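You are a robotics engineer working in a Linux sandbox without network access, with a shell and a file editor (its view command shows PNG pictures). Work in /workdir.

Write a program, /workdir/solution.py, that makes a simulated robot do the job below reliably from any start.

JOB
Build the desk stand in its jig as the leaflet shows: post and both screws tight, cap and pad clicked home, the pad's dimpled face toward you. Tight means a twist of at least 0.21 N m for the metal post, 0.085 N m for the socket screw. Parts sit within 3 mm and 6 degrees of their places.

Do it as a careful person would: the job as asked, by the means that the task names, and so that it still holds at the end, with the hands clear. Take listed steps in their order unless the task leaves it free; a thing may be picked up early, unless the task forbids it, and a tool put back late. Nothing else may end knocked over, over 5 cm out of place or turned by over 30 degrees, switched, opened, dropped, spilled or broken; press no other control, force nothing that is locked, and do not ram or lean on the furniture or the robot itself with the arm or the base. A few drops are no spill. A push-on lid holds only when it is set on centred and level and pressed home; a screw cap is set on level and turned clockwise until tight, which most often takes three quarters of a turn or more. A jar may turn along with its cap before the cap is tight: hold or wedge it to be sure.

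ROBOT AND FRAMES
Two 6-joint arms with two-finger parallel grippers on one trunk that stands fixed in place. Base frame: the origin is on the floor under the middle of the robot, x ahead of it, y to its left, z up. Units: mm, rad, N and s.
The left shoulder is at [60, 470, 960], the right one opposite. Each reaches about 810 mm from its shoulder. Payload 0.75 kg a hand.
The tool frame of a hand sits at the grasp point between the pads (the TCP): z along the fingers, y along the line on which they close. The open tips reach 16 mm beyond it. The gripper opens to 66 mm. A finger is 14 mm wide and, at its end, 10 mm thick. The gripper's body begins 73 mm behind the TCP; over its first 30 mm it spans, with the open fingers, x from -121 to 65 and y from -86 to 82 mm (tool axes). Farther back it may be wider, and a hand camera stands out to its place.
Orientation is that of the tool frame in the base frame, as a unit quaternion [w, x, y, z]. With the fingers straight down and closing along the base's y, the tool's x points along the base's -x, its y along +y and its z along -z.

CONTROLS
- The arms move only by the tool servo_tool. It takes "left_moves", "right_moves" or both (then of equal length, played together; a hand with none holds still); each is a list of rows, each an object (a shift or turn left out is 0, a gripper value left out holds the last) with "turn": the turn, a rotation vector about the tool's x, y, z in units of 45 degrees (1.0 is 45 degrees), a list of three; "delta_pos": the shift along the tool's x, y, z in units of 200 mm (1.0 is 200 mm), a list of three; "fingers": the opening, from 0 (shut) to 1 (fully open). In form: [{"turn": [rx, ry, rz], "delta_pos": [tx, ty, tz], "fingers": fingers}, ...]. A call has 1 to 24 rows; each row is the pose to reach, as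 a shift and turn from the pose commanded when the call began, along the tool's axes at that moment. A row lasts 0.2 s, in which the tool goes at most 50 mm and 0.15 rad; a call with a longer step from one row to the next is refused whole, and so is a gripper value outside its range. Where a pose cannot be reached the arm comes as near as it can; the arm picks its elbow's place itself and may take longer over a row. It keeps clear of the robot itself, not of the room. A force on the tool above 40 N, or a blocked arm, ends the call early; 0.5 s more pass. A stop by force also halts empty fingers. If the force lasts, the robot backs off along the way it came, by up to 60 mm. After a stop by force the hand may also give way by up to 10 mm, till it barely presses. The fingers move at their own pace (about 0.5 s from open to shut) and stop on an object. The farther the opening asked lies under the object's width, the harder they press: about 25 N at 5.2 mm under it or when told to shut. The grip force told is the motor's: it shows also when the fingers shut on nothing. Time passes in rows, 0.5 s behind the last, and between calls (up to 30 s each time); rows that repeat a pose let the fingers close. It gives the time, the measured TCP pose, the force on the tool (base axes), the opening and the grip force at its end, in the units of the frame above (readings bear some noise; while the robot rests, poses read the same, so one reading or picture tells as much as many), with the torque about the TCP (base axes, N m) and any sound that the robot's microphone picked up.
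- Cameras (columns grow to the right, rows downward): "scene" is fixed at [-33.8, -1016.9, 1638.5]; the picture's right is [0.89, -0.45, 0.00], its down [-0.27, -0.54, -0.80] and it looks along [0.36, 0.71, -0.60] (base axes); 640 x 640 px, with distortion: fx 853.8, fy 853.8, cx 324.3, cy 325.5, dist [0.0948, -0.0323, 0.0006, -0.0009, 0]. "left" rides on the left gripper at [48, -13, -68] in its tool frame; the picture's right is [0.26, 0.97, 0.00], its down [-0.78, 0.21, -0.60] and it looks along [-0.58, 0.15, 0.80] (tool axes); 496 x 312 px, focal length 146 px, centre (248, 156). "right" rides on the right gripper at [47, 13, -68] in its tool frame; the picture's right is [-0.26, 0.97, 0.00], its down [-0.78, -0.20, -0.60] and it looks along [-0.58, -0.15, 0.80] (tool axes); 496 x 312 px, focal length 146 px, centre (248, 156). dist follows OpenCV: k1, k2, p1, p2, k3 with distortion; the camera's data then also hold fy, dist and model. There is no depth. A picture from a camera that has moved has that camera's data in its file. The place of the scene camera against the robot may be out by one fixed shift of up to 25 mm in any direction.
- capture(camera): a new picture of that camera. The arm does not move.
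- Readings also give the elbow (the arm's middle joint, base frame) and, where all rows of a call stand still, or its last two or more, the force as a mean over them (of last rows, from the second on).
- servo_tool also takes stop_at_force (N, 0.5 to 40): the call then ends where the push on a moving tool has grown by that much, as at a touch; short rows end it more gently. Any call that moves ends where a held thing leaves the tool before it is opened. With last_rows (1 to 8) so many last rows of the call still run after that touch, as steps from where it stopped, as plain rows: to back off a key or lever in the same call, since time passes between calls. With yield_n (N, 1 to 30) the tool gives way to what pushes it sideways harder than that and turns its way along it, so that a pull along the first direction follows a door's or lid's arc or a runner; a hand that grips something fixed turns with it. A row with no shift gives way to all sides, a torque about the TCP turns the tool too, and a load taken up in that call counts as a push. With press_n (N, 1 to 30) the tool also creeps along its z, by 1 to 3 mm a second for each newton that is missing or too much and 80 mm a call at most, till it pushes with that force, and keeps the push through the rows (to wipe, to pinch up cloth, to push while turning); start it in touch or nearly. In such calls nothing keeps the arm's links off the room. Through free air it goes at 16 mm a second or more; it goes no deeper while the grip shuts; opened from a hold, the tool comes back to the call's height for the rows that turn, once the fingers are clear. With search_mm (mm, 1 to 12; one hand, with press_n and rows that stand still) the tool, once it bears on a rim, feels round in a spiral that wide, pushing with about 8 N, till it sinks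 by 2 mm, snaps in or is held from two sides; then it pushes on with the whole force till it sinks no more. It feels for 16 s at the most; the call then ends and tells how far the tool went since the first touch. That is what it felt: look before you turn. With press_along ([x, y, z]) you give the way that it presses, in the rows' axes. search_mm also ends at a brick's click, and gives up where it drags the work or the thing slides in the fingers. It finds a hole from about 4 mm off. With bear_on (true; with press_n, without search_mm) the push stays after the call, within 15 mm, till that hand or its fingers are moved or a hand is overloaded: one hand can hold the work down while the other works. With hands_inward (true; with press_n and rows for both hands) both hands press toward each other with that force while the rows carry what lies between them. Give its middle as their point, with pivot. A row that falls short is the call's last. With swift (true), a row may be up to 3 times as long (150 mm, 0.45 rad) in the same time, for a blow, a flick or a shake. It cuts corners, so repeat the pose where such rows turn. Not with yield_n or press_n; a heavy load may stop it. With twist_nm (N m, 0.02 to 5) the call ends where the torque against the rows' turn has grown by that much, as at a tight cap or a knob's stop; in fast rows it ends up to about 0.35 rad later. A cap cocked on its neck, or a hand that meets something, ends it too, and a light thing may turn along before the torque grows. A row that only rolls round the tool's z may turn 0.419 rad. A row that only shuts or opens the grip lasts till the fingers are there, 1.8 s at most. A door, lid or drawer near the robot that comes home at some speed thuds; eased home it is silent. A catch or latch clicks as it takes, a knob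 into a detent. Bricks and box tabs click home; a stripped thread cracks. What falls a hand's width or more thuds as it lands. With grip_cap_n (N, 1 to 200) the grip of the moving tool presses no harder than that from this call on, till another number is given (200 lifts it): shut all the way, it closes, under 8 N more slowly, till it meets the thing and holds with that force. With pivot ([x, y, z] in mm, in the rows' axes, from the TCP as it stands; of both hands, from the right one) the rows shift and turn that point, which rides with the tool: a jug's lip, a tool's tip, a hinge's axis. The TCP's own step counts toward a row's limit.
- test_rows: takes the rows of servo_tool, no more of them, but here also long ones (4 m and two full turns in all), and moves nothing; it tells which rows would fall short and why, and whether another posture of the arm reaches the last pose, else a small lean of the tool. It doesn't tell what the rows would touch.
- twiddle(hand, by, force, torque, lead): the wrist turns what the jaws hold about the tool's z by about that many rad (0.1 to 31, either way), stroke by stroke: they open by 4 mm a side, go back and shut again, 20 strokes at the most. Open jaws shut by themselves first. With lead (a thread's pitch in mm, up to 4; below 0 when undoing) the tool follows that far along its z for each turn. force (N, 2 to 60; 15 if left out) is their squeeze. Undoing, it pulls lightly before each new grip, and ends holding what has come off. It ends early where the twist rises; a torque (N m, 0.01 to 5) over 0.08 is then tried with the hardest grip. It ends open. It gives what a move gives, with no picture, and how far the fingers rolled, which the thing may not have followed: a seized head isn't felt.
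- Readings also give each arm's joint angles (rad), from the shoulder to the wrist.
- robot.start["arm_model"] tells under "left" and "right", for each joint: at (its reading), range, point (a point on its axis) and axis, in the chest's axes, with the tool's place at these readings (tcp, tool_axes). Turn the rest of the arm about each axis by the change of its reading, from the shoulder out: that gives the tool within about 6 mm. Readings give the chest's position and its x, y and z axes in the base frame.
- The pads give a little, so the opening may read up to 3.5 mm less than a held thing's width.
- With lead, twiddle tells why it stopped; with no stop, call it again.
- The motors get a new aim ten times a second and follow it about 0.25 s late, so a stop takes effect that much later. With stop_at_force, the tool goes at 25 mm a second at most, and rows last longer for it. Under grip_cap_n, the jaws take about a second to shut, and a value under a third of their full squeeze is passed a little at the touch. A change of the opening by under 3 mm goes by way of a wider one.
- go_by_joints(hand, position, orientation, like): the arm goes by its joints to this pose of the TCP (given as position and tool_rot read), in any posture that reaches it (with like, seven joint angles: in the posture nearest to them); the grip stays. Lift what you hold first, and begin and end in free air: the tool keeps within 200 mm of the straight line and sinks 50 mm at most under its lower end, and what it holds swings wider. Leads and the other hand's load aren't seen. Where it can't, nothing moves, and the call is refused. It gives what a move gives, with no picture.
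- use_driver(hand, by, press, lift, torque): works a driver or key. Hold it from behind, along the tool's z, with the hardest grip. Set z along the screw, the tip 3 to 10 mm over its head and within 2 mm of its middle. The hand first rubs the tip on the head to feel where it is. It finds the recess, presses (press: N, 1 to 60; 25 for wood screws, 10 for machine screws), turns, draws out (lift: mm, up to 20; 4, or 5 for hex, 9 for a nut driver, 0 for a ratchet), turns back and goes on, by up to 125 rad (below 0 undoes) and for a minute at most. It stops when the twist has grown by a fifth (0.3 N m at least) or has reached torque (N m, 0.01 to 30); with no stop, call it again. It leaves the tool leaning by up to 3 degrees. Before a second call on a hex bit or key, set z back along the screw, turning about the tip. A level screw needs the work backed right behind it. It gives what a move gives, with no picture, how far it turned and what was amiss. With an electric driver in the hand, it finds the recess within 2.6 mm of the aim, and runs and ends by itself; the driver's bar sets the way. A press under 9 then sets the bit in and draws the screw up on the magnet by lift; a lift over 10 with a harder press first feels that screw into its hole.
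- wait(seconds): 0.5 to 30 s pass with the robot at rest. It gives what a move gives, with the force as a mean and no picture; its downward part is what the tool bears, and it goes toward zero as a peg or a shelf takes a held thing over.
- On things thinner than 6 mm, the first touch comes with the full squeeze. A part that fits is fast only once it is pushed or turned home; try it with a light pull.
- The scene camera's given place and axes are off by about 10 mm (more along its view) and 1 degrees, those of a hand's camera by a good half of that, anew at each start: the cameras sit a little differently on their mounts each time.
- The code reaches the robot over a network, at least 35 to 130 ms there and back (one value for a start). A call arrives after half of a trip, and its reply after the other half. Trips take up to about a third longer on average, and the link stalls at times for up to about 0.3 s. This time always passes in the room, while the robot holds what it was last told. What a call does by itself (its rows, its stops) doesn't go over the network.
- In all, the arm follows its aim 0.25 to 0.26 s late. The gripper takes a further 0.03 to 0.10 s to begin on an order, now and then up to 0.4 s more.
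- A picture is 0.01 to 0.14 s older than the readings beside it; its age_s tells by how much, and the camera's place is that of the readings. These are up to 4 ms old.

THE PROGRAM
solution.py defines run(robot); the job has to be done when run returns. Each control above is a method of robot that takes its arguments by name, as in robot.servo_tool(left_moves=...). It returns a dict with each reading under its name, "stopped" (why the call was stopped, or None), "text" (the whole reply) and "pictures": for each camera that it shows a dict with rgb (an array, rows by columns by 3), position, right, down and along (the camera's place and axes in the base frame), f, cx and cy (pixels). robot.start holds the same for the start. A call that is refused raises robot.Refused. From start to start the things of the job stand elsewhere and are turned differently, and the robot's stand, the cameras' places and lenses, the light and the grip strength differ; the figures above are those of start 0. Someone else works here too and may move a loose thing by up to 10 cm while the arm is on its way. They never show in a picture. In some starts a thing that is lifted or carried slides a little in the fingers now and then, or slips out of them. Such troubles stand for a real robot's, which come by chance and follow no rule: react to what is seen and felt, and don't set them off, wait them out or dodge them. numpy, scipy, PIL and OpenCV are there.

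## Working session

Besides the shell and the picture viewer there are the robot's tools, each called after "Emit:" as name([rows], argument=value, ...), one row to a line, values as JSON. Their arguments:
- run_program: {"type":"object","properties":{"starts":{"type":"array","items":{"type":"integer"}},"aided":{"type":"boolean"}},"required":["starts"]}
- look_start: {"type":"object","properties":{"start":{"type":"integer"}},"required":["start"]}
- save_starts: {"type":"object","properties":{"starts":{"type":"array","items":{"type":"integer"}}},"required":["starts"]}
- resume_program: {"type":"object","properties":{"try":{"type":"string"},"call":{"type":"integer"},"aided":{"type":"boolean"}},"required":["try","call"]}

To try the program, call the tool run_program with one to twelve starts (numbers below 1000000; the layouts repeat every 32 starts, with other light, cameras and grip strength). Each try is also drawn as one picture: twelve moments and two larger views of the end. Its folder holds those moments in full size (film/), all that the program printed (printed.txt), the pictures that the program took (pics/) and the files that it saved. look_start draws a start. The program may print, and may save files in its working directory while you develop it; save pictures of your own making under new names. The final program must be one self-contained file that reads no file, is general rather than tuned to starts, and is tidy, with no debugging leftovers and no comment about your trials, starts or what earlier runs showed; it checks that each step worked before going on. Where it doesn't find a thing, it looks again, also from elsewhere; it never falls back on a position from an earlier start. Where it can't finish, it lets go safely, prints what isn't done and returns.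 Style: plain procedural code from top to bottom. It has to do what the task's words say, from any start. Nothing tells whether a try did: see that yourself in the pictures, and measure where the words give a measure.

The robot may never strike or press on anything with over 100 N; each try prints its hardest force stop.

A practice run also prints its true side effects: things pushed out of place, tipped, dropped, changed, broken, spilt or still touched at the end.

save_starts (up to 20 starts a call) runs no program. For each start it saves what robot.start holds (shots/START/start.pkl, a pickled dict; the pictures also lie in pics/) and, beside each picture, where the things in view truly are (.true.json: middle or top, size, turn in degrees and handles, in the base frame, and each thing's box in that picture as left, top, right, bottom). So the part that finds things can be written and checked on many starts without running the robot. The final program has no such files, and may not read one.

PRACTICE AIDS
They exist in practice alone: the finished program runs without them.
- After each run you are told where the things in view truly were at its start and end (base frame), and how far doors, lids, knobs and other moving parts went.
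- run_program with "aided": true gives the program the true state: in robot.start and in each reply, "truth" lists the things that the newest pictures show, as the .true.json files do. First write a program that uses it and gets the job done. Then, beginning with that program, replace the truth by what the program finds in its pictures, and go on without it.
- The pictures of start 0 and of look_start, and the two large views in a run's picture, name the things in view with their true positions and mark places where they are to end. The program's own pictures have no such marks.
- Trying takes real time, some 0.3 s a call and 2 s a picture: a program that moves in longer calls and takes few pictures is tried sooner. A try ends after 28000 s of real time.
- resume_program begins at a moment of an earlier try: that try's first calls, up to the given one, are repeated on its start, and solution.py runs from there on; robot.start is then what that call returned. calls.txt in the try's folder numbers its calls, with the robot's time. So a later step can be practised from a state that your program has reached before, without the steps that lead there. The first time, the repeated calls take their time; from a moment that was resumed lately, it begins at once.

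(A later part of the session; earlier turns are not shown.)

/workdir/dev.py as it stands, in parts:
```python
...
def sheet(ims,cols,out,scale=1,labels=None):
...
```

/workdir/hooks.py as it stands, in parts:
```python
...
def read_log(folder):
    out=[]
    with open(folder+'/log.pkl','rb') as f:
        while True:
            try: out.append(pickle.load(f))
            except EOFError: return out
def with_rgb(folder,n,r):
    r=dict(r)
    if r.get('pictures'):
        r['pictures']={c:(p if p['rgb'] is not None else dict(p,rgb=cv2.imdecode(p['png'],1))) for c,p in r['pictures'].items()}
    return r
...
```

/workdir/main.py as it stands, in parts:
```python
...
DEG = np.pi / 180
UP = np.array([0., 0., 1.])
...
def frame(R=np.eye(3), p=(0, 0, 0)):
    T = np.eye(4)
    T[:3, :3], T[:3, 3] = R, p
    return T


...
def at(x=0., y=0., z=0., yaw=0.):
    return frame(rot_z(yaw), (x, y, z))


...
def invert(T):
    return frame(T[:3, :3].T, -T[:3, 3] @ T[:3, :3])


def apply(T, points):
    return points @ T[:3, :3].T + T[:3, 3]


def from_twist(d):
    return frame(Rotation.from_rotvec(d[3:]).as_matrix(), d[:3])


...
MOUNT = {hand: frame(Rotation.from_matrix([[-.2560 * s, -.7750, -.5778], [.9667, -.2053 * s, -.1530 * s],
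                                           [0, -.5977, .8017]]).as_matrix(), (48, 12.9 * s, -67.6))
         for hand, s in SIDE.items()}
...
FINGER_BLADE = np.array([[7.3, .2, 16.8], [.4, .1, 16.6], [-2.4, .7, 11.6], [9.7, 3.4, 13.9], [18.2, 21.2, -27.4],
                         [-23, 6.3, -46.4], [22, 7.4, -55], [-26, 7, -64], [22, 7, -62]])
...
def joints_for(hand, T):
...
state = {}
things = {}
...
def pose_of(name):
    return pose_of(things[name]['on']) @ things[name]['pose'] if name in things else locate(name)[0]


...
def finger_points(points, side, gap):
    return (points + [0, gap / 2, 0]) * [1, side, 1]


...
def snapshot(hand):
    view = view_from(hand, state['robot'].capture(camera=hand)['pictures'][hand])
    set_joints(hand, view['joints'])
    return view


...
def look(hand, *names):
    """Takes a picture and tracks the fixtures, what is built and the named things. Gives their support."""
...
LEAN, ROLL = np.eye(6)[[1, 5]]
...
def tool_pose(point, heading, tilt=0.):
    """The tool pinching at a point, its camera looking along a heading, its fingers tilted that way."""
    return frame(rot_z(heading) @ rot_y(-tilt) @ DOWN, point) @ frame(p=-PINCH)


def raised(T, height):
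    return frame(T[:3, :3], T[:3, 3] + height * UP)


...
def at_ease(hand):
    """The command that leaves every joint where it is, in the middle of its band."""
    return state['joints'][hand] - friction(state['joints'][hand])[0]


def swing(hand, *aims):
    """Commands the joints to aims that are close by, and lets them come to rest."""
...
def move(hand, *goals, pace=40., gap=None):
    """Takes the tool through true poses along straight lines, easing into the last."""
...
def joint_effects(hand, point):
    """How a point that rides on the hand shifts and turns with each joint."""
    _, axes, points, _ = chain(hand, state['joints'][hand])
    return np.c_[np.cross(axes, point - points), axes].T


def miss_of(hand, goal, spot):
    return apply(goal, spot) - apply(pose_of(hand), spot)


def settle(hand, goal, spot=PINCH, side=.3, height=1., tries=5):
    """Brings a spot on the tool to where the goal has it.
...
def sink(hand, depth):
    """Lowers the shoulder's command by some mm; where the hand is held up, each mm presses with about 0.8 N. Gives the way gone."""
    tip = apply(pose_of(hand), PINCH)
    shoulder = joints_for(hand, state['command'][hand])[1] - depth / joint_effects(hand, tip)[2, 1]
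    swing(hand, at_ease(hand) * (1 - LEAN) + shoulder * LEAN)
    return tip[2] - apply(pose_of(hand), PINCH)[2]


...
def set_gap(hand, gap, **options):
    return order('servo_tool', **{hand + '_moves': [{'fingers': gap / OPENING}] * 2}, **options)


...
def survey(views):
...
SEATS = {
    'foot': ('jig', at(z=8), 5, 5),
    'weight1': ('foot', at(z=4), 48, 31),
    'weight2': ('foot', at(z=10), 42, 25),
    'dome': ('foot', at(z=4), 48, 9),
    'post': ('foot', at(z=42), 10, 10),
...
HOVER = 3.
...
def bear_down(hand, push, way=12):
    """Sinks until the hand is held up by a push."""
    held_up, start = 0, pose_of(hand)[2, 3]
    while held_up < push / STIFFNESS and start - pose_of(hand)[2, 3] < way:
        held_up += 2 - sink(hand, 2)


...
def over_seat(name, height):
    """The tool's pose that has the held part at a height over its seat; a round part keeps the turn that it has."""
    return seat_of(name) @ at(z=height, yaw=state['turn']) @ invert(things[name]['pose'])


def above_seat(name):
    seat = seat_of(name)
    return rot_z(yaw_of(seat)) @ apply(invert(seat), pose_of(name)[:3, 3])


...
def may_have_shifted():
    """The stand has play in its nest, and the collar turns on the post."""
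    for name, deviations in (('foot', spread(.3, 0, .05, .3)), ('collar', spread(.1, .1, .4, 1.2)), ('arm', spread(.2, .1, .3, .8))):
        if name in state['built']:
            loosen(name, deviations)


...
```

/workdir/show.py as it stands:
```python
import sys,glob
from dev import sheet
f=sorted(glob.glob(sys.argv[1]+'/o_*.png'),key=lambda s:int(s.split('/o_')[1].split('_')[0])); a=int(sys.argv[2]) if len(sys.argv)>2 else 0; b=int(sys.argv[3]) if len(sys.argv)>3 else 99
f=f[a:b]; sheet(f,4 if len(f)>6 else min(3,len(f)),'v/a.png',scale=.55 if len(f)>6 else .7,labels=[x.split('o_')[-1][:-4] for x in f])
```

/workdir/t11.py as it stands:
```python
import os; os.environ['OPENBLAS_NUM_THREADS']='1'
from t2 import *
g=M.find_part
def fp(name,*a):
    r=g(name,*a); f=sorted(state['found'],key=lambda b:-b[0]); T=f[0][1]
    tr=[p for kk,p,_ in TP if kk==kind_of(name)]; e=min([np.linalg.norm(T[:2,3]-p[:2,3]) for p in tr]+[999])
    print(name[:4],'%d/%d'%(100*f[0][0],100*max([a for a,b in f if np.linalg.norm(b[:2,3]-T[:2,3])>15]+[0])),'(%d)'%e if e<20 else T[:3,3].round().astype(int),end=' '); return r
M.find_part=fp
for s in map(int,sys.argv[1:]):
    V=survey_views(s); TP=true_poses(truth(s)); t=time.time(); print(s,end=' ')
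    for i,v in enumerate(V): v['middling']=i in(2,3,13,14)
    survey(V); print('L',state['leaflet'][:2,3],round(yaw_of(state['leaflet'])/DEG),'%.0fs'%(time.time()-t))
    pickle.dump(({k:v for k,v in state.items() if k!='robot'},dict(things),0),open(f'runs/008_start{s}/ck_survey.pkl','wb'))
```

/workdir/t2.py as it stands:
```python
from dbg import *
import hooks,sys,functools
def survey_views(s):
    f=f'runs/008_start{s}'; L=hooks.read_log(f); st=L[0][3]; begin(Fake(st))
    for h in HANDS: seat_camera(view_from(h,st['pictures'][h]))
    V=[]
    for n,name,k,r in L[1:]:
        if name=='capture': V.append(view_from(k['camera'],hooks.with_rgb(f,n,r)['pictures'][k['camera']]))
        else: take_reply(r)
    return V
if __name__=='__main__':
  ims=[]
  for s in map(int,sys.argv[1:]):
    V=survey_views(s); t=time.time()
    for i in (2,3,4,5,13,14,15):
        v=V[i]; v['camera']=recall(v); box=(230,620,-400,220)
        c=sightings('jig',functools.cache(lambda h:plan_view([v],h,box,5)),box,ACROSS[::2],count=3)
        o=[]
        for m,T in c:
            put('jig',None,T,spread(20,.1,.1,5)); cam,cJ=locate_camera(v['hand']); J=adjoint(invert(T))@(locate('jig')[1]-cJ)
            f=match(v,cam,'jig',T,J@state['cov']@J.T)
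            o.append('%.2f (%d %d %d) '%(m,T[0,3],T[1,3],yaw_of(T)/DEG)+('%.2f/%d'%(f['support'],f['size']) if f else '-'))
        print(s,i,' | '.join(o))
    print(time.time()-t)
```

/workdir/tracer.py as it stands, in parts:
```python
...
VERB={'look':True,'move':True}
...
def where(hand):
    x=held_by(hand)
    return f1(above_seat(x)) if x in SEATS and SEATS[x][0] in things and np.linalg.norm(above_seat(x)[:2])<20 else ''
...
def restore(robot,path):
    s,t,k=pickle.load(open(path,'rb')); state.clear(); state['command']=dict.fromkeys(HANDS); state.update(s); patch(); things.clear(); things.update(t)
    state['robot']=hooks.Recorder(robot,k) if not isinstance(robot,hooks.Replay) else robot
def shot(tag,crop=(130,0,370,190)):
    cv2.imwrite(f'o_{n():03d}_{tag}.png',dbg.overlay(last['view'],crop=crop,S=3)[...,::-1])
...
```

Emit:
resume_program(try="025_start0", call=607, aided=true)

```text
start 0: the program ran to its end; ended at 1386 s after 541 calls; force stops 0; side effects: ds link is still touched; ds cup1 is still touched; picture: runs/027_start0/film.png
truly, at the start (base frame, mm): foot plate middle [363.0, 71.0, 776.0], turned 0.0 degrees; steel weight middle [525.0, 226.0, 769.0], turned -91.0 degrees; steel weight middle [522.0, 131.0, 769.0], turned -91.0 degrees; base dome middle [404.0, 213.0, 766.0], turned 24.0 degrees; grip sleeve middle [627.0, 192.0, 790.0], turned 33.0 degrees; arm collar middle [376.0, -308.0, 765.0], turned -114.0 degrees; swivel arm middle [553.0, -270.0, 766.0], turned 162.0 degrees; pad holder middle [461.0, -293.0, 766.0], turned 103.0 degrees; nylon washer middle [558.0, 54.0, 767.0], turned -90.0 degrees; brass cup washer middle [558.0, -32.0, 769.0], turned -90.0 degrees; nylon washer middle [558.0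, 11.0, 767.0], turned -90.0 degrees; brass cup washer middle [558.0, -75.0, 769.0], turned -90.0 degrees; metal post middle [445.0, 314.0, 805.0], turned 137.0 degrees; post cap middle [432.0, -410.0, 757.0], turned -170.0 degrees; sample charging pad middle [585.0, -443.0, 820.0], turned -91.0 degrees; socket screw middle [596.0, 127.0, 759.0], turned -139.0 degrees
truly, at the end (base frame, mm): foot plate middle [409.0, -44.0, 784.0], turned -89.0 degrees; base dome middle [416.0, -44.0, 778.0], turned -141.0 degrees; grip sleeve middle [415.0, -44.0, 835.0], turned 9.0 degrees; arm collar middle [417.0, -65.0, 892.0], turned -85.0 degrees; swivel arm middle [417.0, -139.0, 907.0], turned -93.0 degrees; pad holder middle [461.0, -293.0, 766.0], turned 103.0 degrees; nylon washer middle [420.0, -95.0, 888.0], turned -105.0 degrees; brass cup washer middle [421.0, -96.0, 907.0], turned -74.0 degrees; nylon washer middle [557.0, 12.0, 767.0], turned -90.0 degrees; brass cup washer middle [557.0, -74.0, 769.0], turned -90.0 degrees; post cap middle [415.0, -44.0, 906.0], turned -118.0 degrees; sample charging pad middle [585.0, -443.0, 820.0], turned -91.0 degrees; fastener board middle [557.0, -50.0, 761.0], turned -90.0 degrees; leaflet middle [736.0, -129.0, 883.0], turned -90.0 degrees; weight board middle [522.0, 179.0, 761.0], turned -92.0 degrees; blue test lead middle [426.0, 470.0, 752.0]
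[607] arm right cost 3.4 tilt 12 False
[612] seen 0.5359093056239069
[629] gap 17.1
[633] CK arm_hover
[657] (0.8 0.3 27.1) lined (0.5 0.7 19.2)
s3:2.5 s2:2.2 s2:1.3 [663] True [([417, -96, 900], -91, 2)]
s2:3.4 s2:0.8 s2:2.6 s2:0.6 s2:2.7 s2:0.1 s2:0.3 s2:0.3 [683] (0.3 -0.4 3.1) wiggle 1.5: 0.2 (0.4 -0.5 2.9)
s2:0.0 s2:-0.1 [691] (0.0 0.4 3.0) wiggle 3.0: -0.2 (1.2 1.0 3.2)
s2:-0.0 s2:0.1 [699] (1.3 0.9 2.0) wiggle 4.5: -0.2 (1.8 1.2 2.2)
s2:-0.2 s2:-0.0 [707] (1.5 1.2 1.9) wiggle 6.0: -0.3 (1.1 1.6 2.2)
s2:-0.1 s2:0.0 [712] lower False
[715] end 0.5601596550060659 [-0.12  0.12  1.72] [([419, -95, 890], -93, 1)] [([416, -45, 875], -86, 3)]
[715] CK arm
[715] cup1 right cost 6.6 tilt 30 False
[719] seen 0.6127228342667843
[730] gap 20.9
[734] CK cup1_hover
[779] (0.0 0.0 13.1) lined (0.5 0.6 8.1)
s4:3.5 s2:1.0 s2:0.1 [793] (1.0 0.5 3.0) lined (0.2 0.7 6.9)
s3:3.1 s2:0.5 s2:0.1 [816] (0.3 0.4 2.8) lined (1.0 0.6 7.0)
s3:2.9 s2:1.0 s2:0.1 [862] (1.7 -0.1 2.7) lined (-0.5 1.5 6.9)
s3:1.4 s2:1.7 s2:0.5 [882] (-0.5 1.2 2.9) lined (0.3 -0.6 6.7)
s3:2.2 s2:1.6 s2:0.3 [902] (0.8 -1.2 2.6) lined (0.6 0.6 6.8)
s3:1.5 s2:2.6 s2:0.0 [913] (0.9 0.4 2.5) lined (-0.9 0.1 6.5)
s2:2.6 s2:1.0 s2:0.1 [947] (-0.5 -0.5 2.5) lined (0.8 0.1 6.2)
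s2:1.4 s2:1.7 s2:0.5 [986] (1.2 0.1 2.5) lined (-0.2 1.8 7.2)
s3:4.0 s2:0.4 s2:0.2 [1035] (-0.4 1.8 2.5) lined (-0.4 -0.5 7.5)
s3:3.1 s2:1.5 s2:0.2 [1078] (0.3 -1.2 2.8) lined (1.4 1.1 7.1)
s3:2.3 s2:1.8 s2:0.1 [1101] (2.1 0.1 2.6) lined (-1.0 1.0 5.9)
s2:1.5 s2:1.4 s2:0.3 [1124] (-0.3 0.3 2.8) lined (1.0 -1.2 7.4)
s3:4.4 s2:0.3 s2:0.1 [1141] (1.2 -1.3 2.6) lined (0.4 1.7 7.0)
s3:3.2 s2:1.0 s2:0.3 [1148] False [([421, -96, 904], -74, 3), ([557, -74, 766], -90, 0)]
```

```bash
cd /workdir; python show.py runs/027_start0; python - <<'E'
import hooks
L=hooks.read_log('runs/027_start0')
for n,name,k,r in L:
    if r.get('truth') and 655<n<800:
        print(n,[(t['name'][:9],t['centre'],t['size'][2],t['foot_top_z'],t['yaw'],t['tilt']) for t in r['truth'] if t['name'][:6] in('swivel','arm co') or (t['name'][:5] in('nylon','brass') and t['centre'][2]>800)]) if n in (657,663,684,712,715,779,786,787) else 0
print({t['name']:t['size'] for l in L for t in l[3].get('truth') or []})
E
```

```text
657 [('arm colla', [416.0, -66.0, 892.0], 30.0, [874.0, 909.0], -90.0, 3), ('swivel ar', [415.0, -139.0, 924.0], 32.0, [907.0, 941.0], -91.0, 1), ('nylon was', [416.0, -96.0, 888.0], 2.0, [886.0, 890.0], -100.0, 3)]
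663 [('arm colla', [416.0, -66.0, 892.0], 30.0, [874.0, 909.0], -89.0, 3), ('swivel ar', [416.0, -140.0, 918.0], 32.0, [900.0, 936.0], -91.0, 2), ('nylon was', [416.0, -96.0, 888.0], 2.0, [886.0, 890.0], -99.0, 3)]
684 [('arm colla', [416.0, -65.0, 892.0], 30.0, [873.0, 910.0], -88.0, 4), ('swivel ar', [416.0, -140.0, 907.0], 32.0, [889.0, 925.0], -91.0, 2), ('nylon was', [417.0, -95.0, 888.0], 2.0, [886.0, 890.0], -99.0, 2)]
712 [('arm colla', [417.0, -64.0, 892.0], 30.0, [874.0, 910.0], -84.0, 4), ('swivel ar', [418.0, -138.0, 907.0], 32.0, [890.0, 925.0], -94.0, 2), ('nylon was', [421.0, -93.0, 889.0], 2.0, [887.0, 890.0], -102.0, 1)]
715 [('arm colla', [417.0, -65.0, 892.0], 30.0, [875.0, 909.0], -86.0, 3), ('swivel ar', [417.0, -139.0, 907.0], 32.0, [890.0, 925.0], -93.0, 1), ('nylon was', [419.0, -94.0, 888.0], 2.0, [887.0, 890.0], -103.0, 3)]
779 [('arm colla', [417.0, -65.0, 892.0], 30.0, [875.0, 909.0], -86.0, 3), ('swivel ar', [417.0, -139.0, 907.0], 32.0, [890.0, 925.0], -93.0, 1), ('nylon was', [419.0, -94.0, 888.0], 2.0, [887.0, 890.0], -103.0, 3), ('brass cup', [420.0, -95.0, 912.0], 6.0, [909.0, 916.0], -74.0, 4)]
786 [('arm colla', [417.0, -65.0, 892.0], 30.0, [874.0, 910.0], -85.0, 4), ('swivel ar', [417.0, -139.0, 907.0], 32.0, [889.0, 925.0], -93.0, 2), ('nylon was', [420.0, -94.0, 888.0], 2.0, [887.0, 890.0], -103.0, 1), ('brass cup', [420.0, -95.0, 908.0], 6.0, [904.0, 911.0], -74.0, 3)]
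787 [('arm colla', [417.0, -65.0, 892.0], 30.0, [874.0, 910.0], -85.0, 4), ('swivel ar', [417.0, -139.0, 907.0], 32.0, [890.0, 925.0], -93.0, 1), ('nylon was', [420.0, -94.0, 888.0], 2.0, [886.0, 890.0], -103.0, 3), ('brass cup', [418.0, -96.0, 918.0], 6.0, [915.0, 921.0], -74.0, 2)]Traceback (most recent call last):
  File "<stdin>", line 6, in <module>
KeyError: 'size'
```

View /workdir/v/a.png

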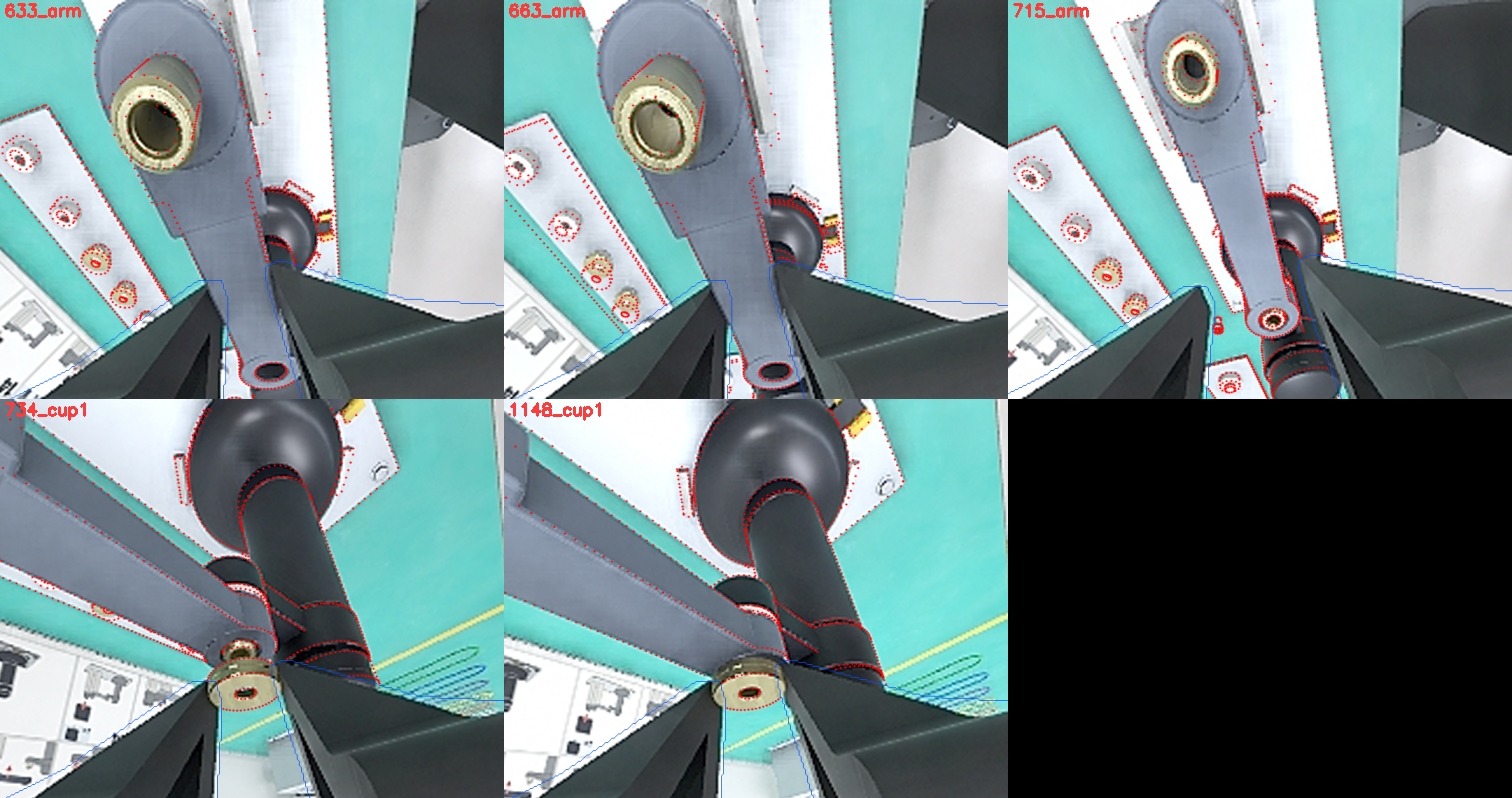

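```bash
cd /workdir
cat > solution.py <<'E'
import sys,os; os.environ['OPENBLAS_NUM_THREADS']='1'; sys.path.insert(0,'/workdir')
import main as M, hooks, pickle
import tracer as tr
from main import *
say=tr.say
def snap(h,tag):
    v=M.snapshot(h); cv2.imwrite(f'o_{tr.n()}_{tag}.png',cv2.resize(v['rgb'][60:200,170:330,::-1],None,fx=4,fy=4,interpolation=cv2.INTER_CUBIC))
def run(robot):
    tr.restore(robot,'/workdir/runs/027_start0/ck_cup1_hover.pkl'); tr.VERB['move']=False; tr.VERB['look']=False
    T=things['cup1']['pose']; F=np.vstack([finger_points(FINGER_BLADE[:4],s,21) for s in (-1,1)]); print(apply(invert(T),F).round(1))
    move('right',raised(pose_of('right'),70))
    move('right',tool_pose((400,-60,1020),80*DEG,80*DEG))
    for d,t in (((0,135,0),50),((0,110,-25),62),((0,120,25),40)):
        c=pose_of('cup1')[:3,3]; L=tool_pose((0,0,0),-90*DEG,t*DEG); L=at(*(c+d-(L@MOUNT['left'])[:3,3]))@L
        move('left',L); snap('left','under'); print(pose_of('cup1')[:3,2])
E
python smoke.py 300 700
```

```text
[[  7.5   7.6  -0.9]
 [  3.4  11.6   2.8]
 [  3.9  11.9   8.6]
 [ 12.3   7.3   0.3]
 [ -7.6  -7.5  -0.9]
 [-11.7  -3.3   2.9]
 [-11.9  -3.9   8.6]
 [ -7.4 -12.3   0.4]]
[-0.13 -0.73  0.67]
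[-0.13 -0.73  0.67]
[-0.13 -0.73  0.67]
 0 s
```

Emit:
resume_program(try="027_start0", call=734, aided=true)

```text
start 0: the program ran to its end; ended at 998 s after 8 calls; force stops 0; side effects: ds cup1 is still touched; picture: runs/028_start0/film.png
truly, at the start (base frame, mm): foot plate middle [363.0, 71.0, 776.0], turned 0.0 degrees; steel weight middle [525.0, 226.0, 769.0], turned -91.0 degrees; steel weight middle [522.0, 131.0, 769.0], turned -91.0 degrees; base dome middle [404.0, 213.0, 766.0], turned 24.0 degrees; grip sleeve middle [627.0, 192.0, 790.0], turned 33.0 degrees; arm collar middle [376.0, -308.0, 765.0], turned -114.0 degrees; swivel arm middle [553.0, -270.0, 766.0], turned 162.0 degrees; pad holder middle [461.0, -293.0, 766.0], turned 103.0 degrees; nylon washer middle [558.0, 54.0, 767.0], turned -90.0 degrees; brass cup washer middle [558.0, -32.0, 769.0], turned -90.0 degrees; nylon washer middle [558.0, 11.0, 767.0], turned -90.0 degrees; brass cup washer middle [558.0, -75.0, 769.0], turned -90.0 degrees; metal post middle [445.0, 314.0, 805.0], turned 137.0 degrees; post cap middle [432.0, -410.0, 757.0], turned -170.0 degrees; sample charging pad middle [585.0, -443.0, 820.0], turned -91.0 degrees; socket screw middle [596.0, 127.0, 759.0], turned -139.0 degrees
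truly, at the end (base frame, mm): foot plate middle [409.0, -44.0, 784.0], turned -89.0 degrees; base dome middle [416.0, -44.0, 778.0], turned -141.0 degrees; grip sleeve middle [415.0, -44.0, 835.0], turned 9.0 degrees; arm collar middle [417.0, -65.0, 892.0], turned -86.0 degrees; swivel arm middle [417.0, -139.0, 907.0], turned -93.0 degrees; pad holder middle [461.0, -293.0, 766.0], turned 103.0 degrees; brass cup washer middle [399.0, -56.0, 1017.0], turned -43.0 degrees; nylon washer middle [556.0, 12.0, 767.0], turned -90.0 degrees; brass cup washer middle [557.0, -74.0, 769.0], turned -90.0 degrees; post cap middle [415.0, -44.0, 906.0], turned -117.0 degrees; sample charging pad middle [585.0, -443.0, 820.0], turned -91.0 degrees; fastener board middle [557.0, -50.0, 761.0], turned -90.0 degrees; leaflet middle [736.0, -129.0, 883.0], turned -90.0 degrees
[[  7.5   7.6  -0.9]
 [  3.4  11.6   2.8]
 [  3.9  11.9   8.6]
 [ 12.3   7.3   0.3]
 [ -7.6  -7.5  -0.9]
 [-11.7  -3.3   2.9]
 [-11.9  -3.9   8.6]
 [ -7.4 -12.3   0.4]]
[-0.14 -0.74  0.66]
[-0.14 -0.74  0.66]
[-0.14 -0.74  0.66]
```

```bash
cd /workdir; python show.py runs/028_start0
```

```text
(no output)
```

View /workdir/v/a.png

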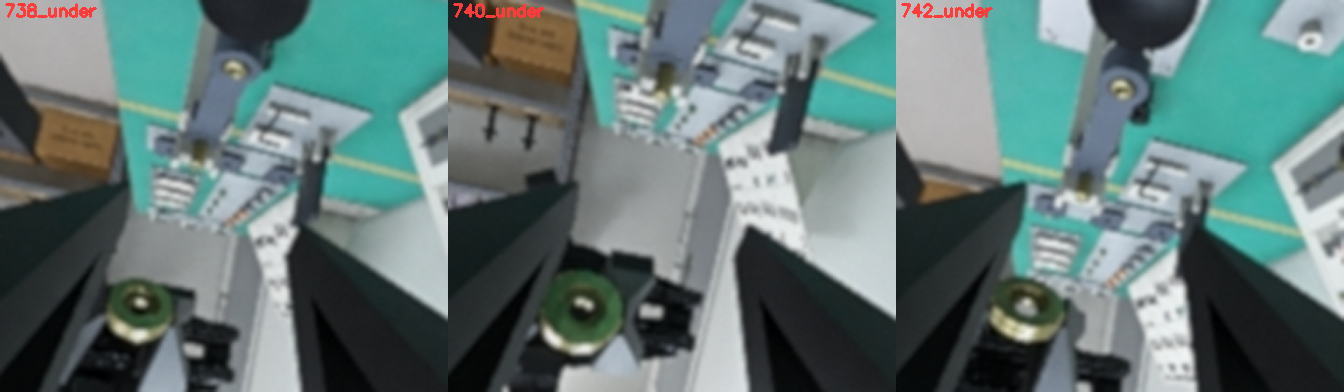

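```bash
cd /workdir; cat > solution.py <<'E'
import sys,os; os.environ['OPENBLAS_NUM_THREADS']='1'; sys.path.insert(0,'/workdir')
import main as M, hooks, pickle
import tracer as tr
from main import *
say=tr.say
WAIST=np.eye(6)[0]
def hook(name,hand,shift,slant,lead,peg):
    close=SEATS[name][3]; spot=things[name]['pose'][:3,3]
    J=joint_effects(hand,apply(pose_of(hand),spot)); across=J[:3,0]/np.linalg.norm(J[:3,0]); out=np.cross(across,UP)
    def goal():
        down=J[:3,1]; p=apply(over_seat(name,close),spot)
        R=frame(p=p)@from_twist(np.r_[0,0,0,np.cross(UP,across)*slant*(1 if peg else -1)])@frame(p=-p)
        return at(*(HOVER*down/down[2]-lead*across+shift[0]*across+shift[1]*out))@R@over_seat(name,close)
    move(hand,raised(goal(),2),pace=8); look(hand,name)
    for _ in range(2):
        settle(hand,goal(),spot,side=.5,tries=3); look(hand,name)
        if np.hypot(*miss_of(hand,goal(),spot)[:2])<.7: break
    def pos():
        a=above_seat(name); return '(%.1f %.1f %.1f)'%(a@across,a@out,a[2]-close)
    print(pos(),end=' '); bear_down(hand,1.2); print(pos(),end=' ')
    q=joints_for(hand,state['command'][hand]); q0=state['joints'][hand][0]
    for d in (1,2,3,4):
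        aim=at_ease(hand)*(1-LEAN)+q*LEAN; aim[0]=q0+.15*DEG+d/np.linalg.norm(J[:3,0]); swing(hand,aim); print(pos(),end=' ')
    M.sink(hand,2); print(pos(),end=' '); look(hand,name); print(pos(),[t['centre'] for t in state['robot'].truth if t['name'][:5] in('brass','nylon') and t['centre'][2]>800]); tr.shot(name,(180,60,320,190))
    M.sink(hand,-14)
def run(robot):
    tr.restore(robot,'/workdir/runs/027_start0/ck_cup1_hover.pkl'); tr.VERB['move']=False; tr.VERB['look']=False
    for sh in ((0,0),(0,1),(0,-1),(-1,0),(0,0)):
        may_have_shifted(); hook('cup1','right',sh,10*DEG,1.3,False)
E
python smoke.py 300 300
```

```text
(-1.1 0.3 3.1) s2:2.0 s2:2.0 s2:2.0 s2:2.0 s2:2.0 s2:2.0 (-1.3 -1.4 -8.9) (-0.3 -1.4 -8.9) (0.7 -1.4 -8.9) (1.7 -1.4 -9.0) (2.7 -1.4 -9.0) s2:2.0 (2.7 -1.7 -11.0)  3 sTraceback (most recent call last):
  File "/workdir/smoke.py", line 39, in <module>
    with contextlib.redirect_stdout(out): solution.run(Dummy(int(sys.argv[1]) if len(sys.argv)>1 else 400))
                                          ~~~~~~~~~~~~^^^^^^^^^^^^^^^^^^^^^^^^^^^^^^^^^^^^^^^^^^^^^^^^^^^^^
  File "/workdir/solution.py", line 29, in run
    may_have_shifted(); hook('cup1','right',sh,10*DEG,1.3,False)
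                        ~~~~^^^^^^^^^^^^^^^^^^^^^^^^^^^^^^^^^^^^
  File "/workdir/solution.py", line 24, in hook
    M.sink(hand,2); print(pos(),end=' '); look(hand,name); print(pos(),[t['centre'] for t in state['robot'].truth if t['name'][:5] in('brass','nylon') and t['centre'][2]>800]); tr.shot(name,(180,60,320,190))
                                                                                             ^^^^^^^^^^^^^^^^^^^^
TypeError: 'NoneType' object is not iterable
```

Emit:
resume_program(try="027_start0", call=734, aided=true)

```text
start 0: the program ran to its end; ended at 1135 s after 151 calls; force stops 0; side effects: ds cup1 is still touched; picture: runs/029_start0/film.png
truly, at the start (base frame, mm): foot plate middle [363.0, 71.0, 776.0], turned 0.0 degrees; steel weight middle [525.0, 226.0, 769.0], turned -91.0 degrees; steel weight middle [522.0, 131.0, 769.0], turned -91.0 degrees; base dome middle [404.0, 213.0, 766.0], turned 24.0 degrees; grip sleeve middle [627.0, 192.0, 790.0], turned 33.0 degrees; arm collar middle [376.0, -308.0, 765.0], turned -114.0 degrees; swivel arm middle [553.0, -270.0, 766.0], turned 162.0 degrees; pad holder middle [461.0, -293.0, 766.0], turned 103.0 degrees; nylon washer middle [558.0, 54.0, 767.0], turned -90.0 degrees; brass cup washer middle [558.0, -32.0, 769.0], turned -90.0 degrees; nylon washer middle [558.0, 11.0, 767.0], turned -90.0 degrees; brass cup washer middle [558.0, -75.0, 769.0], turned -90.0 degrees; metal post middle [445.0, 314.0, 805.0], turned 137.0 degrees; post cap middle [432.0, -410.0, 757.0], turned -170.0 degrees; sample charging pad middle [585.0, -443.0, 820.0], turned -91.0 degrees; socket screw middle [596.0, 127.0, 759.0], turned -139.0 degrees
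truly, at the end (base frame, mm): foot plate middle [409.0, -44.0, 784.0], turned -89.0 degrees; base dome middle [416.0, -44.0, 778.0], turned -141.0 degrees; grip sleeve middle [415.0, -44.0, 835.0], turned 8.0 degrees; arm collar middle [417.0, -65.0, 892.0], turned -85.0 degrees; swivel arm middle [418.0, -139.0, 908.0], turned -93.0 degrees; pad holder middle [461.0, -293.0, 766.0], turned 103.0 degrees; nylon washer middle [419.0, -94.0, 888.0], turned -105.0 degrees; brass cup washer middle [422.0, -96.0, 909.0], turned -74.0 degrees; nylon washer middle [556.0, 12.0, 767.0], turned -90.0 degrees; brass cup washer middle [557.0, -74.0, 769.0], turned -90.0 degrees; post cap middle [415.0, -44.0, 906.0], turned -117.0 degrees; sample charging pad middle [585.0, -443.0, 820.0], turned -91.0 degrees; socket screw middle [497.0, 27.0, 759.0], turned -169.0 degrees; fastener board middle [557.0, -50.0, 761.0], turned -90.0 degrees; leaflet middle [736.0, -129.0, 883.0], turned -90.0 degrees; weight board middle [522.0, 179.0, 761.0], turned -92.0 degrees
(-1.1 0.6 2.6) s2:2.7 s2:0.2 s2:0.4 (-2.3 0.5 -0.7) (-2.4 0.6 -0.7) (-2.4 0.7 -0.8) (-2.3 0.7 -0.7) (-2.3 0.9 -0.7) s2:0.3 (-2.6 1.5 -1.0) (-2.4 1.6 -0.7) [[420.0, -94.0, 888.0], [423.0, -96.0, 908.0]]
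s-14:-0.6 (-1.3 1.7 2.4) s2:2.2 s2:0.8 s2:0.2 (-2.1 1.1 -0.7) (-2.2 1.2 -0.7) (-2.2 1.3 -0.8) (-2.3 1.5 -0.8) (-2.3 1.6 -0.8) s2:-0.1 (-2.8 2.2 -0.7) (-2.4 2.5 -1.1) [[419.0, -94.0, 888.0], [423.0, -96.0, 908.0]]
s-14:-0.5 (-1.2 -0.6 3.2) s2:2.3 s2:1.4 s2:0.2 (-2.0 -0.1 -0.7) (-2.1 -0.0 -0.7) (-2.1 0.3 -0.8) (-2.0 0.4 -0.8) (-2.0 0.5 -0.8) s2:0.1 (-2.2 0.8 -0.9) (-2.1 1.4 -1.0) [[419.0, -94.0, 888.0], [422.0, -97.0, 908.0]]
s-14:-0.6 (-1.9 0.4 2.4) s2:1.8 s2:1.4 s2:0.1 (-2.9 -0.3 -0.8) (-2.9 -0.1 -0.8) (-3.2 0.2 -0.9) (-3.1 0.3 -0.9) (-2.5 0.5 -0.9) s2:0.2 (-2.5 0.9 -1.1) (-2.4 1.4 -1.2) [[419.0, -94.0, 888.0], [422.0, -97.0, 908.0]]
s-14:-0.7 (-1.6 0.3 2.8) s2:3.1 s2:0.4 s2:0.1 (-2.5 0.1 -0.8) (-2.5 0.2 -0.8) (-2.3 0.3 -0.9) (-2.3 0.6 -0.9) (-2.1 0.9 -0.9) s2:0.1 (-2.4 1.3 -1.0) (-2.0 1.6 -1.2) [[419.0, -94.0, 888.0], [422.0, -97.0, 908.0]]
s-14:-0.8
```

```bash
cd /workdir; cat > solution.py <<'E'
import sys,os; os.environ['OPENBLAS_NUM_THREADS']='1'; sys.path.insert(0,'/workdir')
import main as M, hooks, pickle
import tracer as tr
from main import *
say=tr.say
def T(): return [(t['centre'],t['tilt']) for t in state['robot'].truth or [] if t['name'][:5] in('brass','nylon','swive') and t['centre'][2]>800]
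def run(robot):
    tr.restore(robot,'/workdir/runs/027_start0/ck_cup1_hover.pkl'); tr.VERB['move']=False; tr.VERB['look']=False
    name,hand='cup1','right'
    for sh in ((0,4),(0,-3),(0,2),(0,-1),(0,1),(0,0)):
        spot=things[name]['pose'][:3,3]
        g=lambda: at(*sh)@over_seat(name,8)
        settle(hand,g(),spot,tries=2); look(hand,name); settle(hand,g(),spot,tries=2); print(tr.where(hand),end=' ')
        bear_down(hand,2); print(tr.where(hand),end=' '); look(hand,name); print(tr.where(hand),T())
    set_gap(hand,34); look(hand); print(T()); tr.shot('a'); move(hand,raised(pose_of(hand),20)); look(hand); tr.shot('b'); print(T())
E
python smoke.py 300 200
```

```text
.0 8.0) s2:2.0 s2:2.0 s2:2.0 s2:2.0 s2:2.0 s2:2.0 s2:2.0 (-1.2 -0.7 -6.0) (-1.2 -0.7 -6.0) []
(0.0 0.0 8.0) s2:2.0 s2:2.0 s2:2.0 s2:2.0 s2:2.0 s2:2.0 s2:2.0 (-1.2 -1.7 -6.0) (-1.2 -1.7 -6.0) []
[]
[]
 7 s
```

Emit:
resume_program(try="027_start0", call=734, aided=true)

```text
start 0: the program ran to its end; ended at 1108 s after 130 calls; force stops 0; side effects: none; picture: runs/030_start0/film.png
truly, at the start (base frame, mm): foot plate middle [363.0, 71.0, 776.0], turned 0.0 degrees; steel weight middle [525.0, 226.0, 769.0], turned -91.0 degrees; steel weight middle [522.0, 131.0, 769.0], turned -91.0 degrees; base dome middle [404.0, 213.0, 766.0], turned 24.0 degrees; grip sleeve middle [627.0, 192.0, 790.0], turned 33.0 degrees; arm collar middle [376.0, -308.0, 765.0], turned -114.0 degrees; swivel arm middle [553.0, -270.0, 766.0], turned 162.0 degrees; pad holder middle [461.0, -293.0, 766.0], turned 103.0 degrees; nylon washer middle [558.0, 54.0, 767.0], turned -90.0 degrees; brass cup washer middle [558.0, -32.0, 769.0], turned -90.0 degrees; nylon washer middle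 [558.0, 11.0, 767.0], turned -90.0 degrees; brass cup washer middle [558.0, -75.0, 769.0], turned -90.0 degrees; metal post middle [445.0, 314.0, 805.0], turned 137.0 degrees; post cap middle [432.0, -410.0, 757.0], turned -170.0 degrees; sample charging pad middle [585.0, -443.0, 820.0], turned -91.0 degrees; socket screw middle [596.0, 127.0, 759.0], turned -139.0 degrees
truly, at the end (base frame, mm): foot plate middle [409.0, -44.0, 784.0], turned -89.0 degrees; base dome middle [416.0, -44.0, 778.0], turned -141.0 degrees; grip sleeve middle [415.0, -44.0, 835.0], turned 8.0 degrees; arm collar middle [417.0, -65.0, 892.0], turned -86.0 degrees; swivel arm middle [417.0, -139.0, 907.0], turned -93.0 degrees; pad holder middle [461.0, -293.0, 766.0], turned 103.0 degrees; nylon washer middle [419.0, -95.0, 888.0], turned -106.0 degrees; brass cup washer middle [419.0, -95.0, 907.0], turned -75.0 degrees; nylon washer middle [556.0, 12.0, 767.0], turned -90.0 degrees; brass cup washer middle [557.0, -74.0, 769.0], turned -90.0 degrees; post cap middle [415.0, -44.0, 906.0], turned -117.0 degrees; sample charging pad middle [585.0, -443.0, 820.0], turned -91.0 degrees; socket screw middle [497.0, 27.0, 759.0], turned -169.0 degrees; fastener board middle [557.0, -50.0, 761.0], turned -90.0 degrees; leaflet middle [736.0, -129.0, 883.0], turned -90.0 degrees; blue test lead middle [426.0, 470.0, 752.0]
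(0.2 3.9 7.7) s2:1.1 s2:1.2 s2:1.8 s2:0.2 (0.5 4.0 3.3) (0.9 4.2 3.3) [([417.0, -139.0, 908.0], 3), ([419.0, -94.0, 888.0], 2), ([420.0, -91.0, 908.0], 3)]
(0.4 -3.4 8.5) s2:2.3 s2:1.3 s2:0.9 s2:0.2 (0.8 -3.5 3.8) (1.0 -3.4 3.6) [([417.0, -139.0, 907.0], 2), ([419.0, -94.0, 888.0], 2), ([420.0, -99.0, 908.0], 3)]
(0.0 2.0 8.5) s2:2.4 s2:1.1 s2:1.0 s2:0.1 (1.0 1.9 3.9) (1.1 2.4 3.4) [([417.0, -139.0, 908.0], 3), ([419.0, -94.0, 888.0], 3), ([420.0, -94.0, 908.0], 3)]
(-0.0 -0.9 8.8) s2:3.3 s2:0.6 s2:0.5 s2:0.2 (0.4 -0.6 4.1) (0.4 -0.3 3.7) [([417.0, -139.0, 908.0], 3), ([419.0, -94.0, 888.0], 3), ([419.0, -96.0, 908.0], 3)]
(-0.2 0.4 8.3) s2:3.1 s2:0.5 s2:0.7 s2:0.1 (0.1 0.3 3.9) (0.2 1.0 3.4) [([418.0, -139.0, 908.0], 3), ([419.0, -95.0, 888.0], 3), ([419.0, -95.0, 908.0], 3)]
(0.3 0.5 8.3) s2:1.5 s2:1.8 s2:1.3 s2:0.1 (0.9 0.5 3.7) (1.1 0.8 3.6) [([417.0, -139.0, 908.0], 3), ([419.0, -95.0, 888.0], 3), ([420.0, -95.0, 908.0], 3)]
[([417.0, -139.0, 907.0], 1), ([419.0, -95.0, 888.0], 3), ([419.0, -95.0, 907.0], 1)]
[([417.0, -139.0, 907.0], 1), ([419.0, -95.0, 888.0], 3), ([419.0, -95.0, 907.0], 1)]
```

```bash
cd /workdir
python - <<'E'
import hooks,cv2,numpy as np
from dev import sheet
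def im(run,n):
    L=hooks.read_log(run); l=[l for l in L if l[1]=='capture' and l[0]<=n][-1]; p=list(hooks.with_rgb(run,l[0],l[3])['pictures'].values())[0]['rgb']; return (255*(p/255)**.6).astype(np.uint8)
a=im('runs/027_start0',734); b=im('runs/030_start0',999); c=im('runs/027_start0',716); d=im('runs/027_start0',625)
sheet([a[10:150,130:300],b[10:150,130:300],c[0:140,160:330],d[0:140,150:320]],2,'v/a.png',scale=3.6)
E
```

```text
(no output)
```

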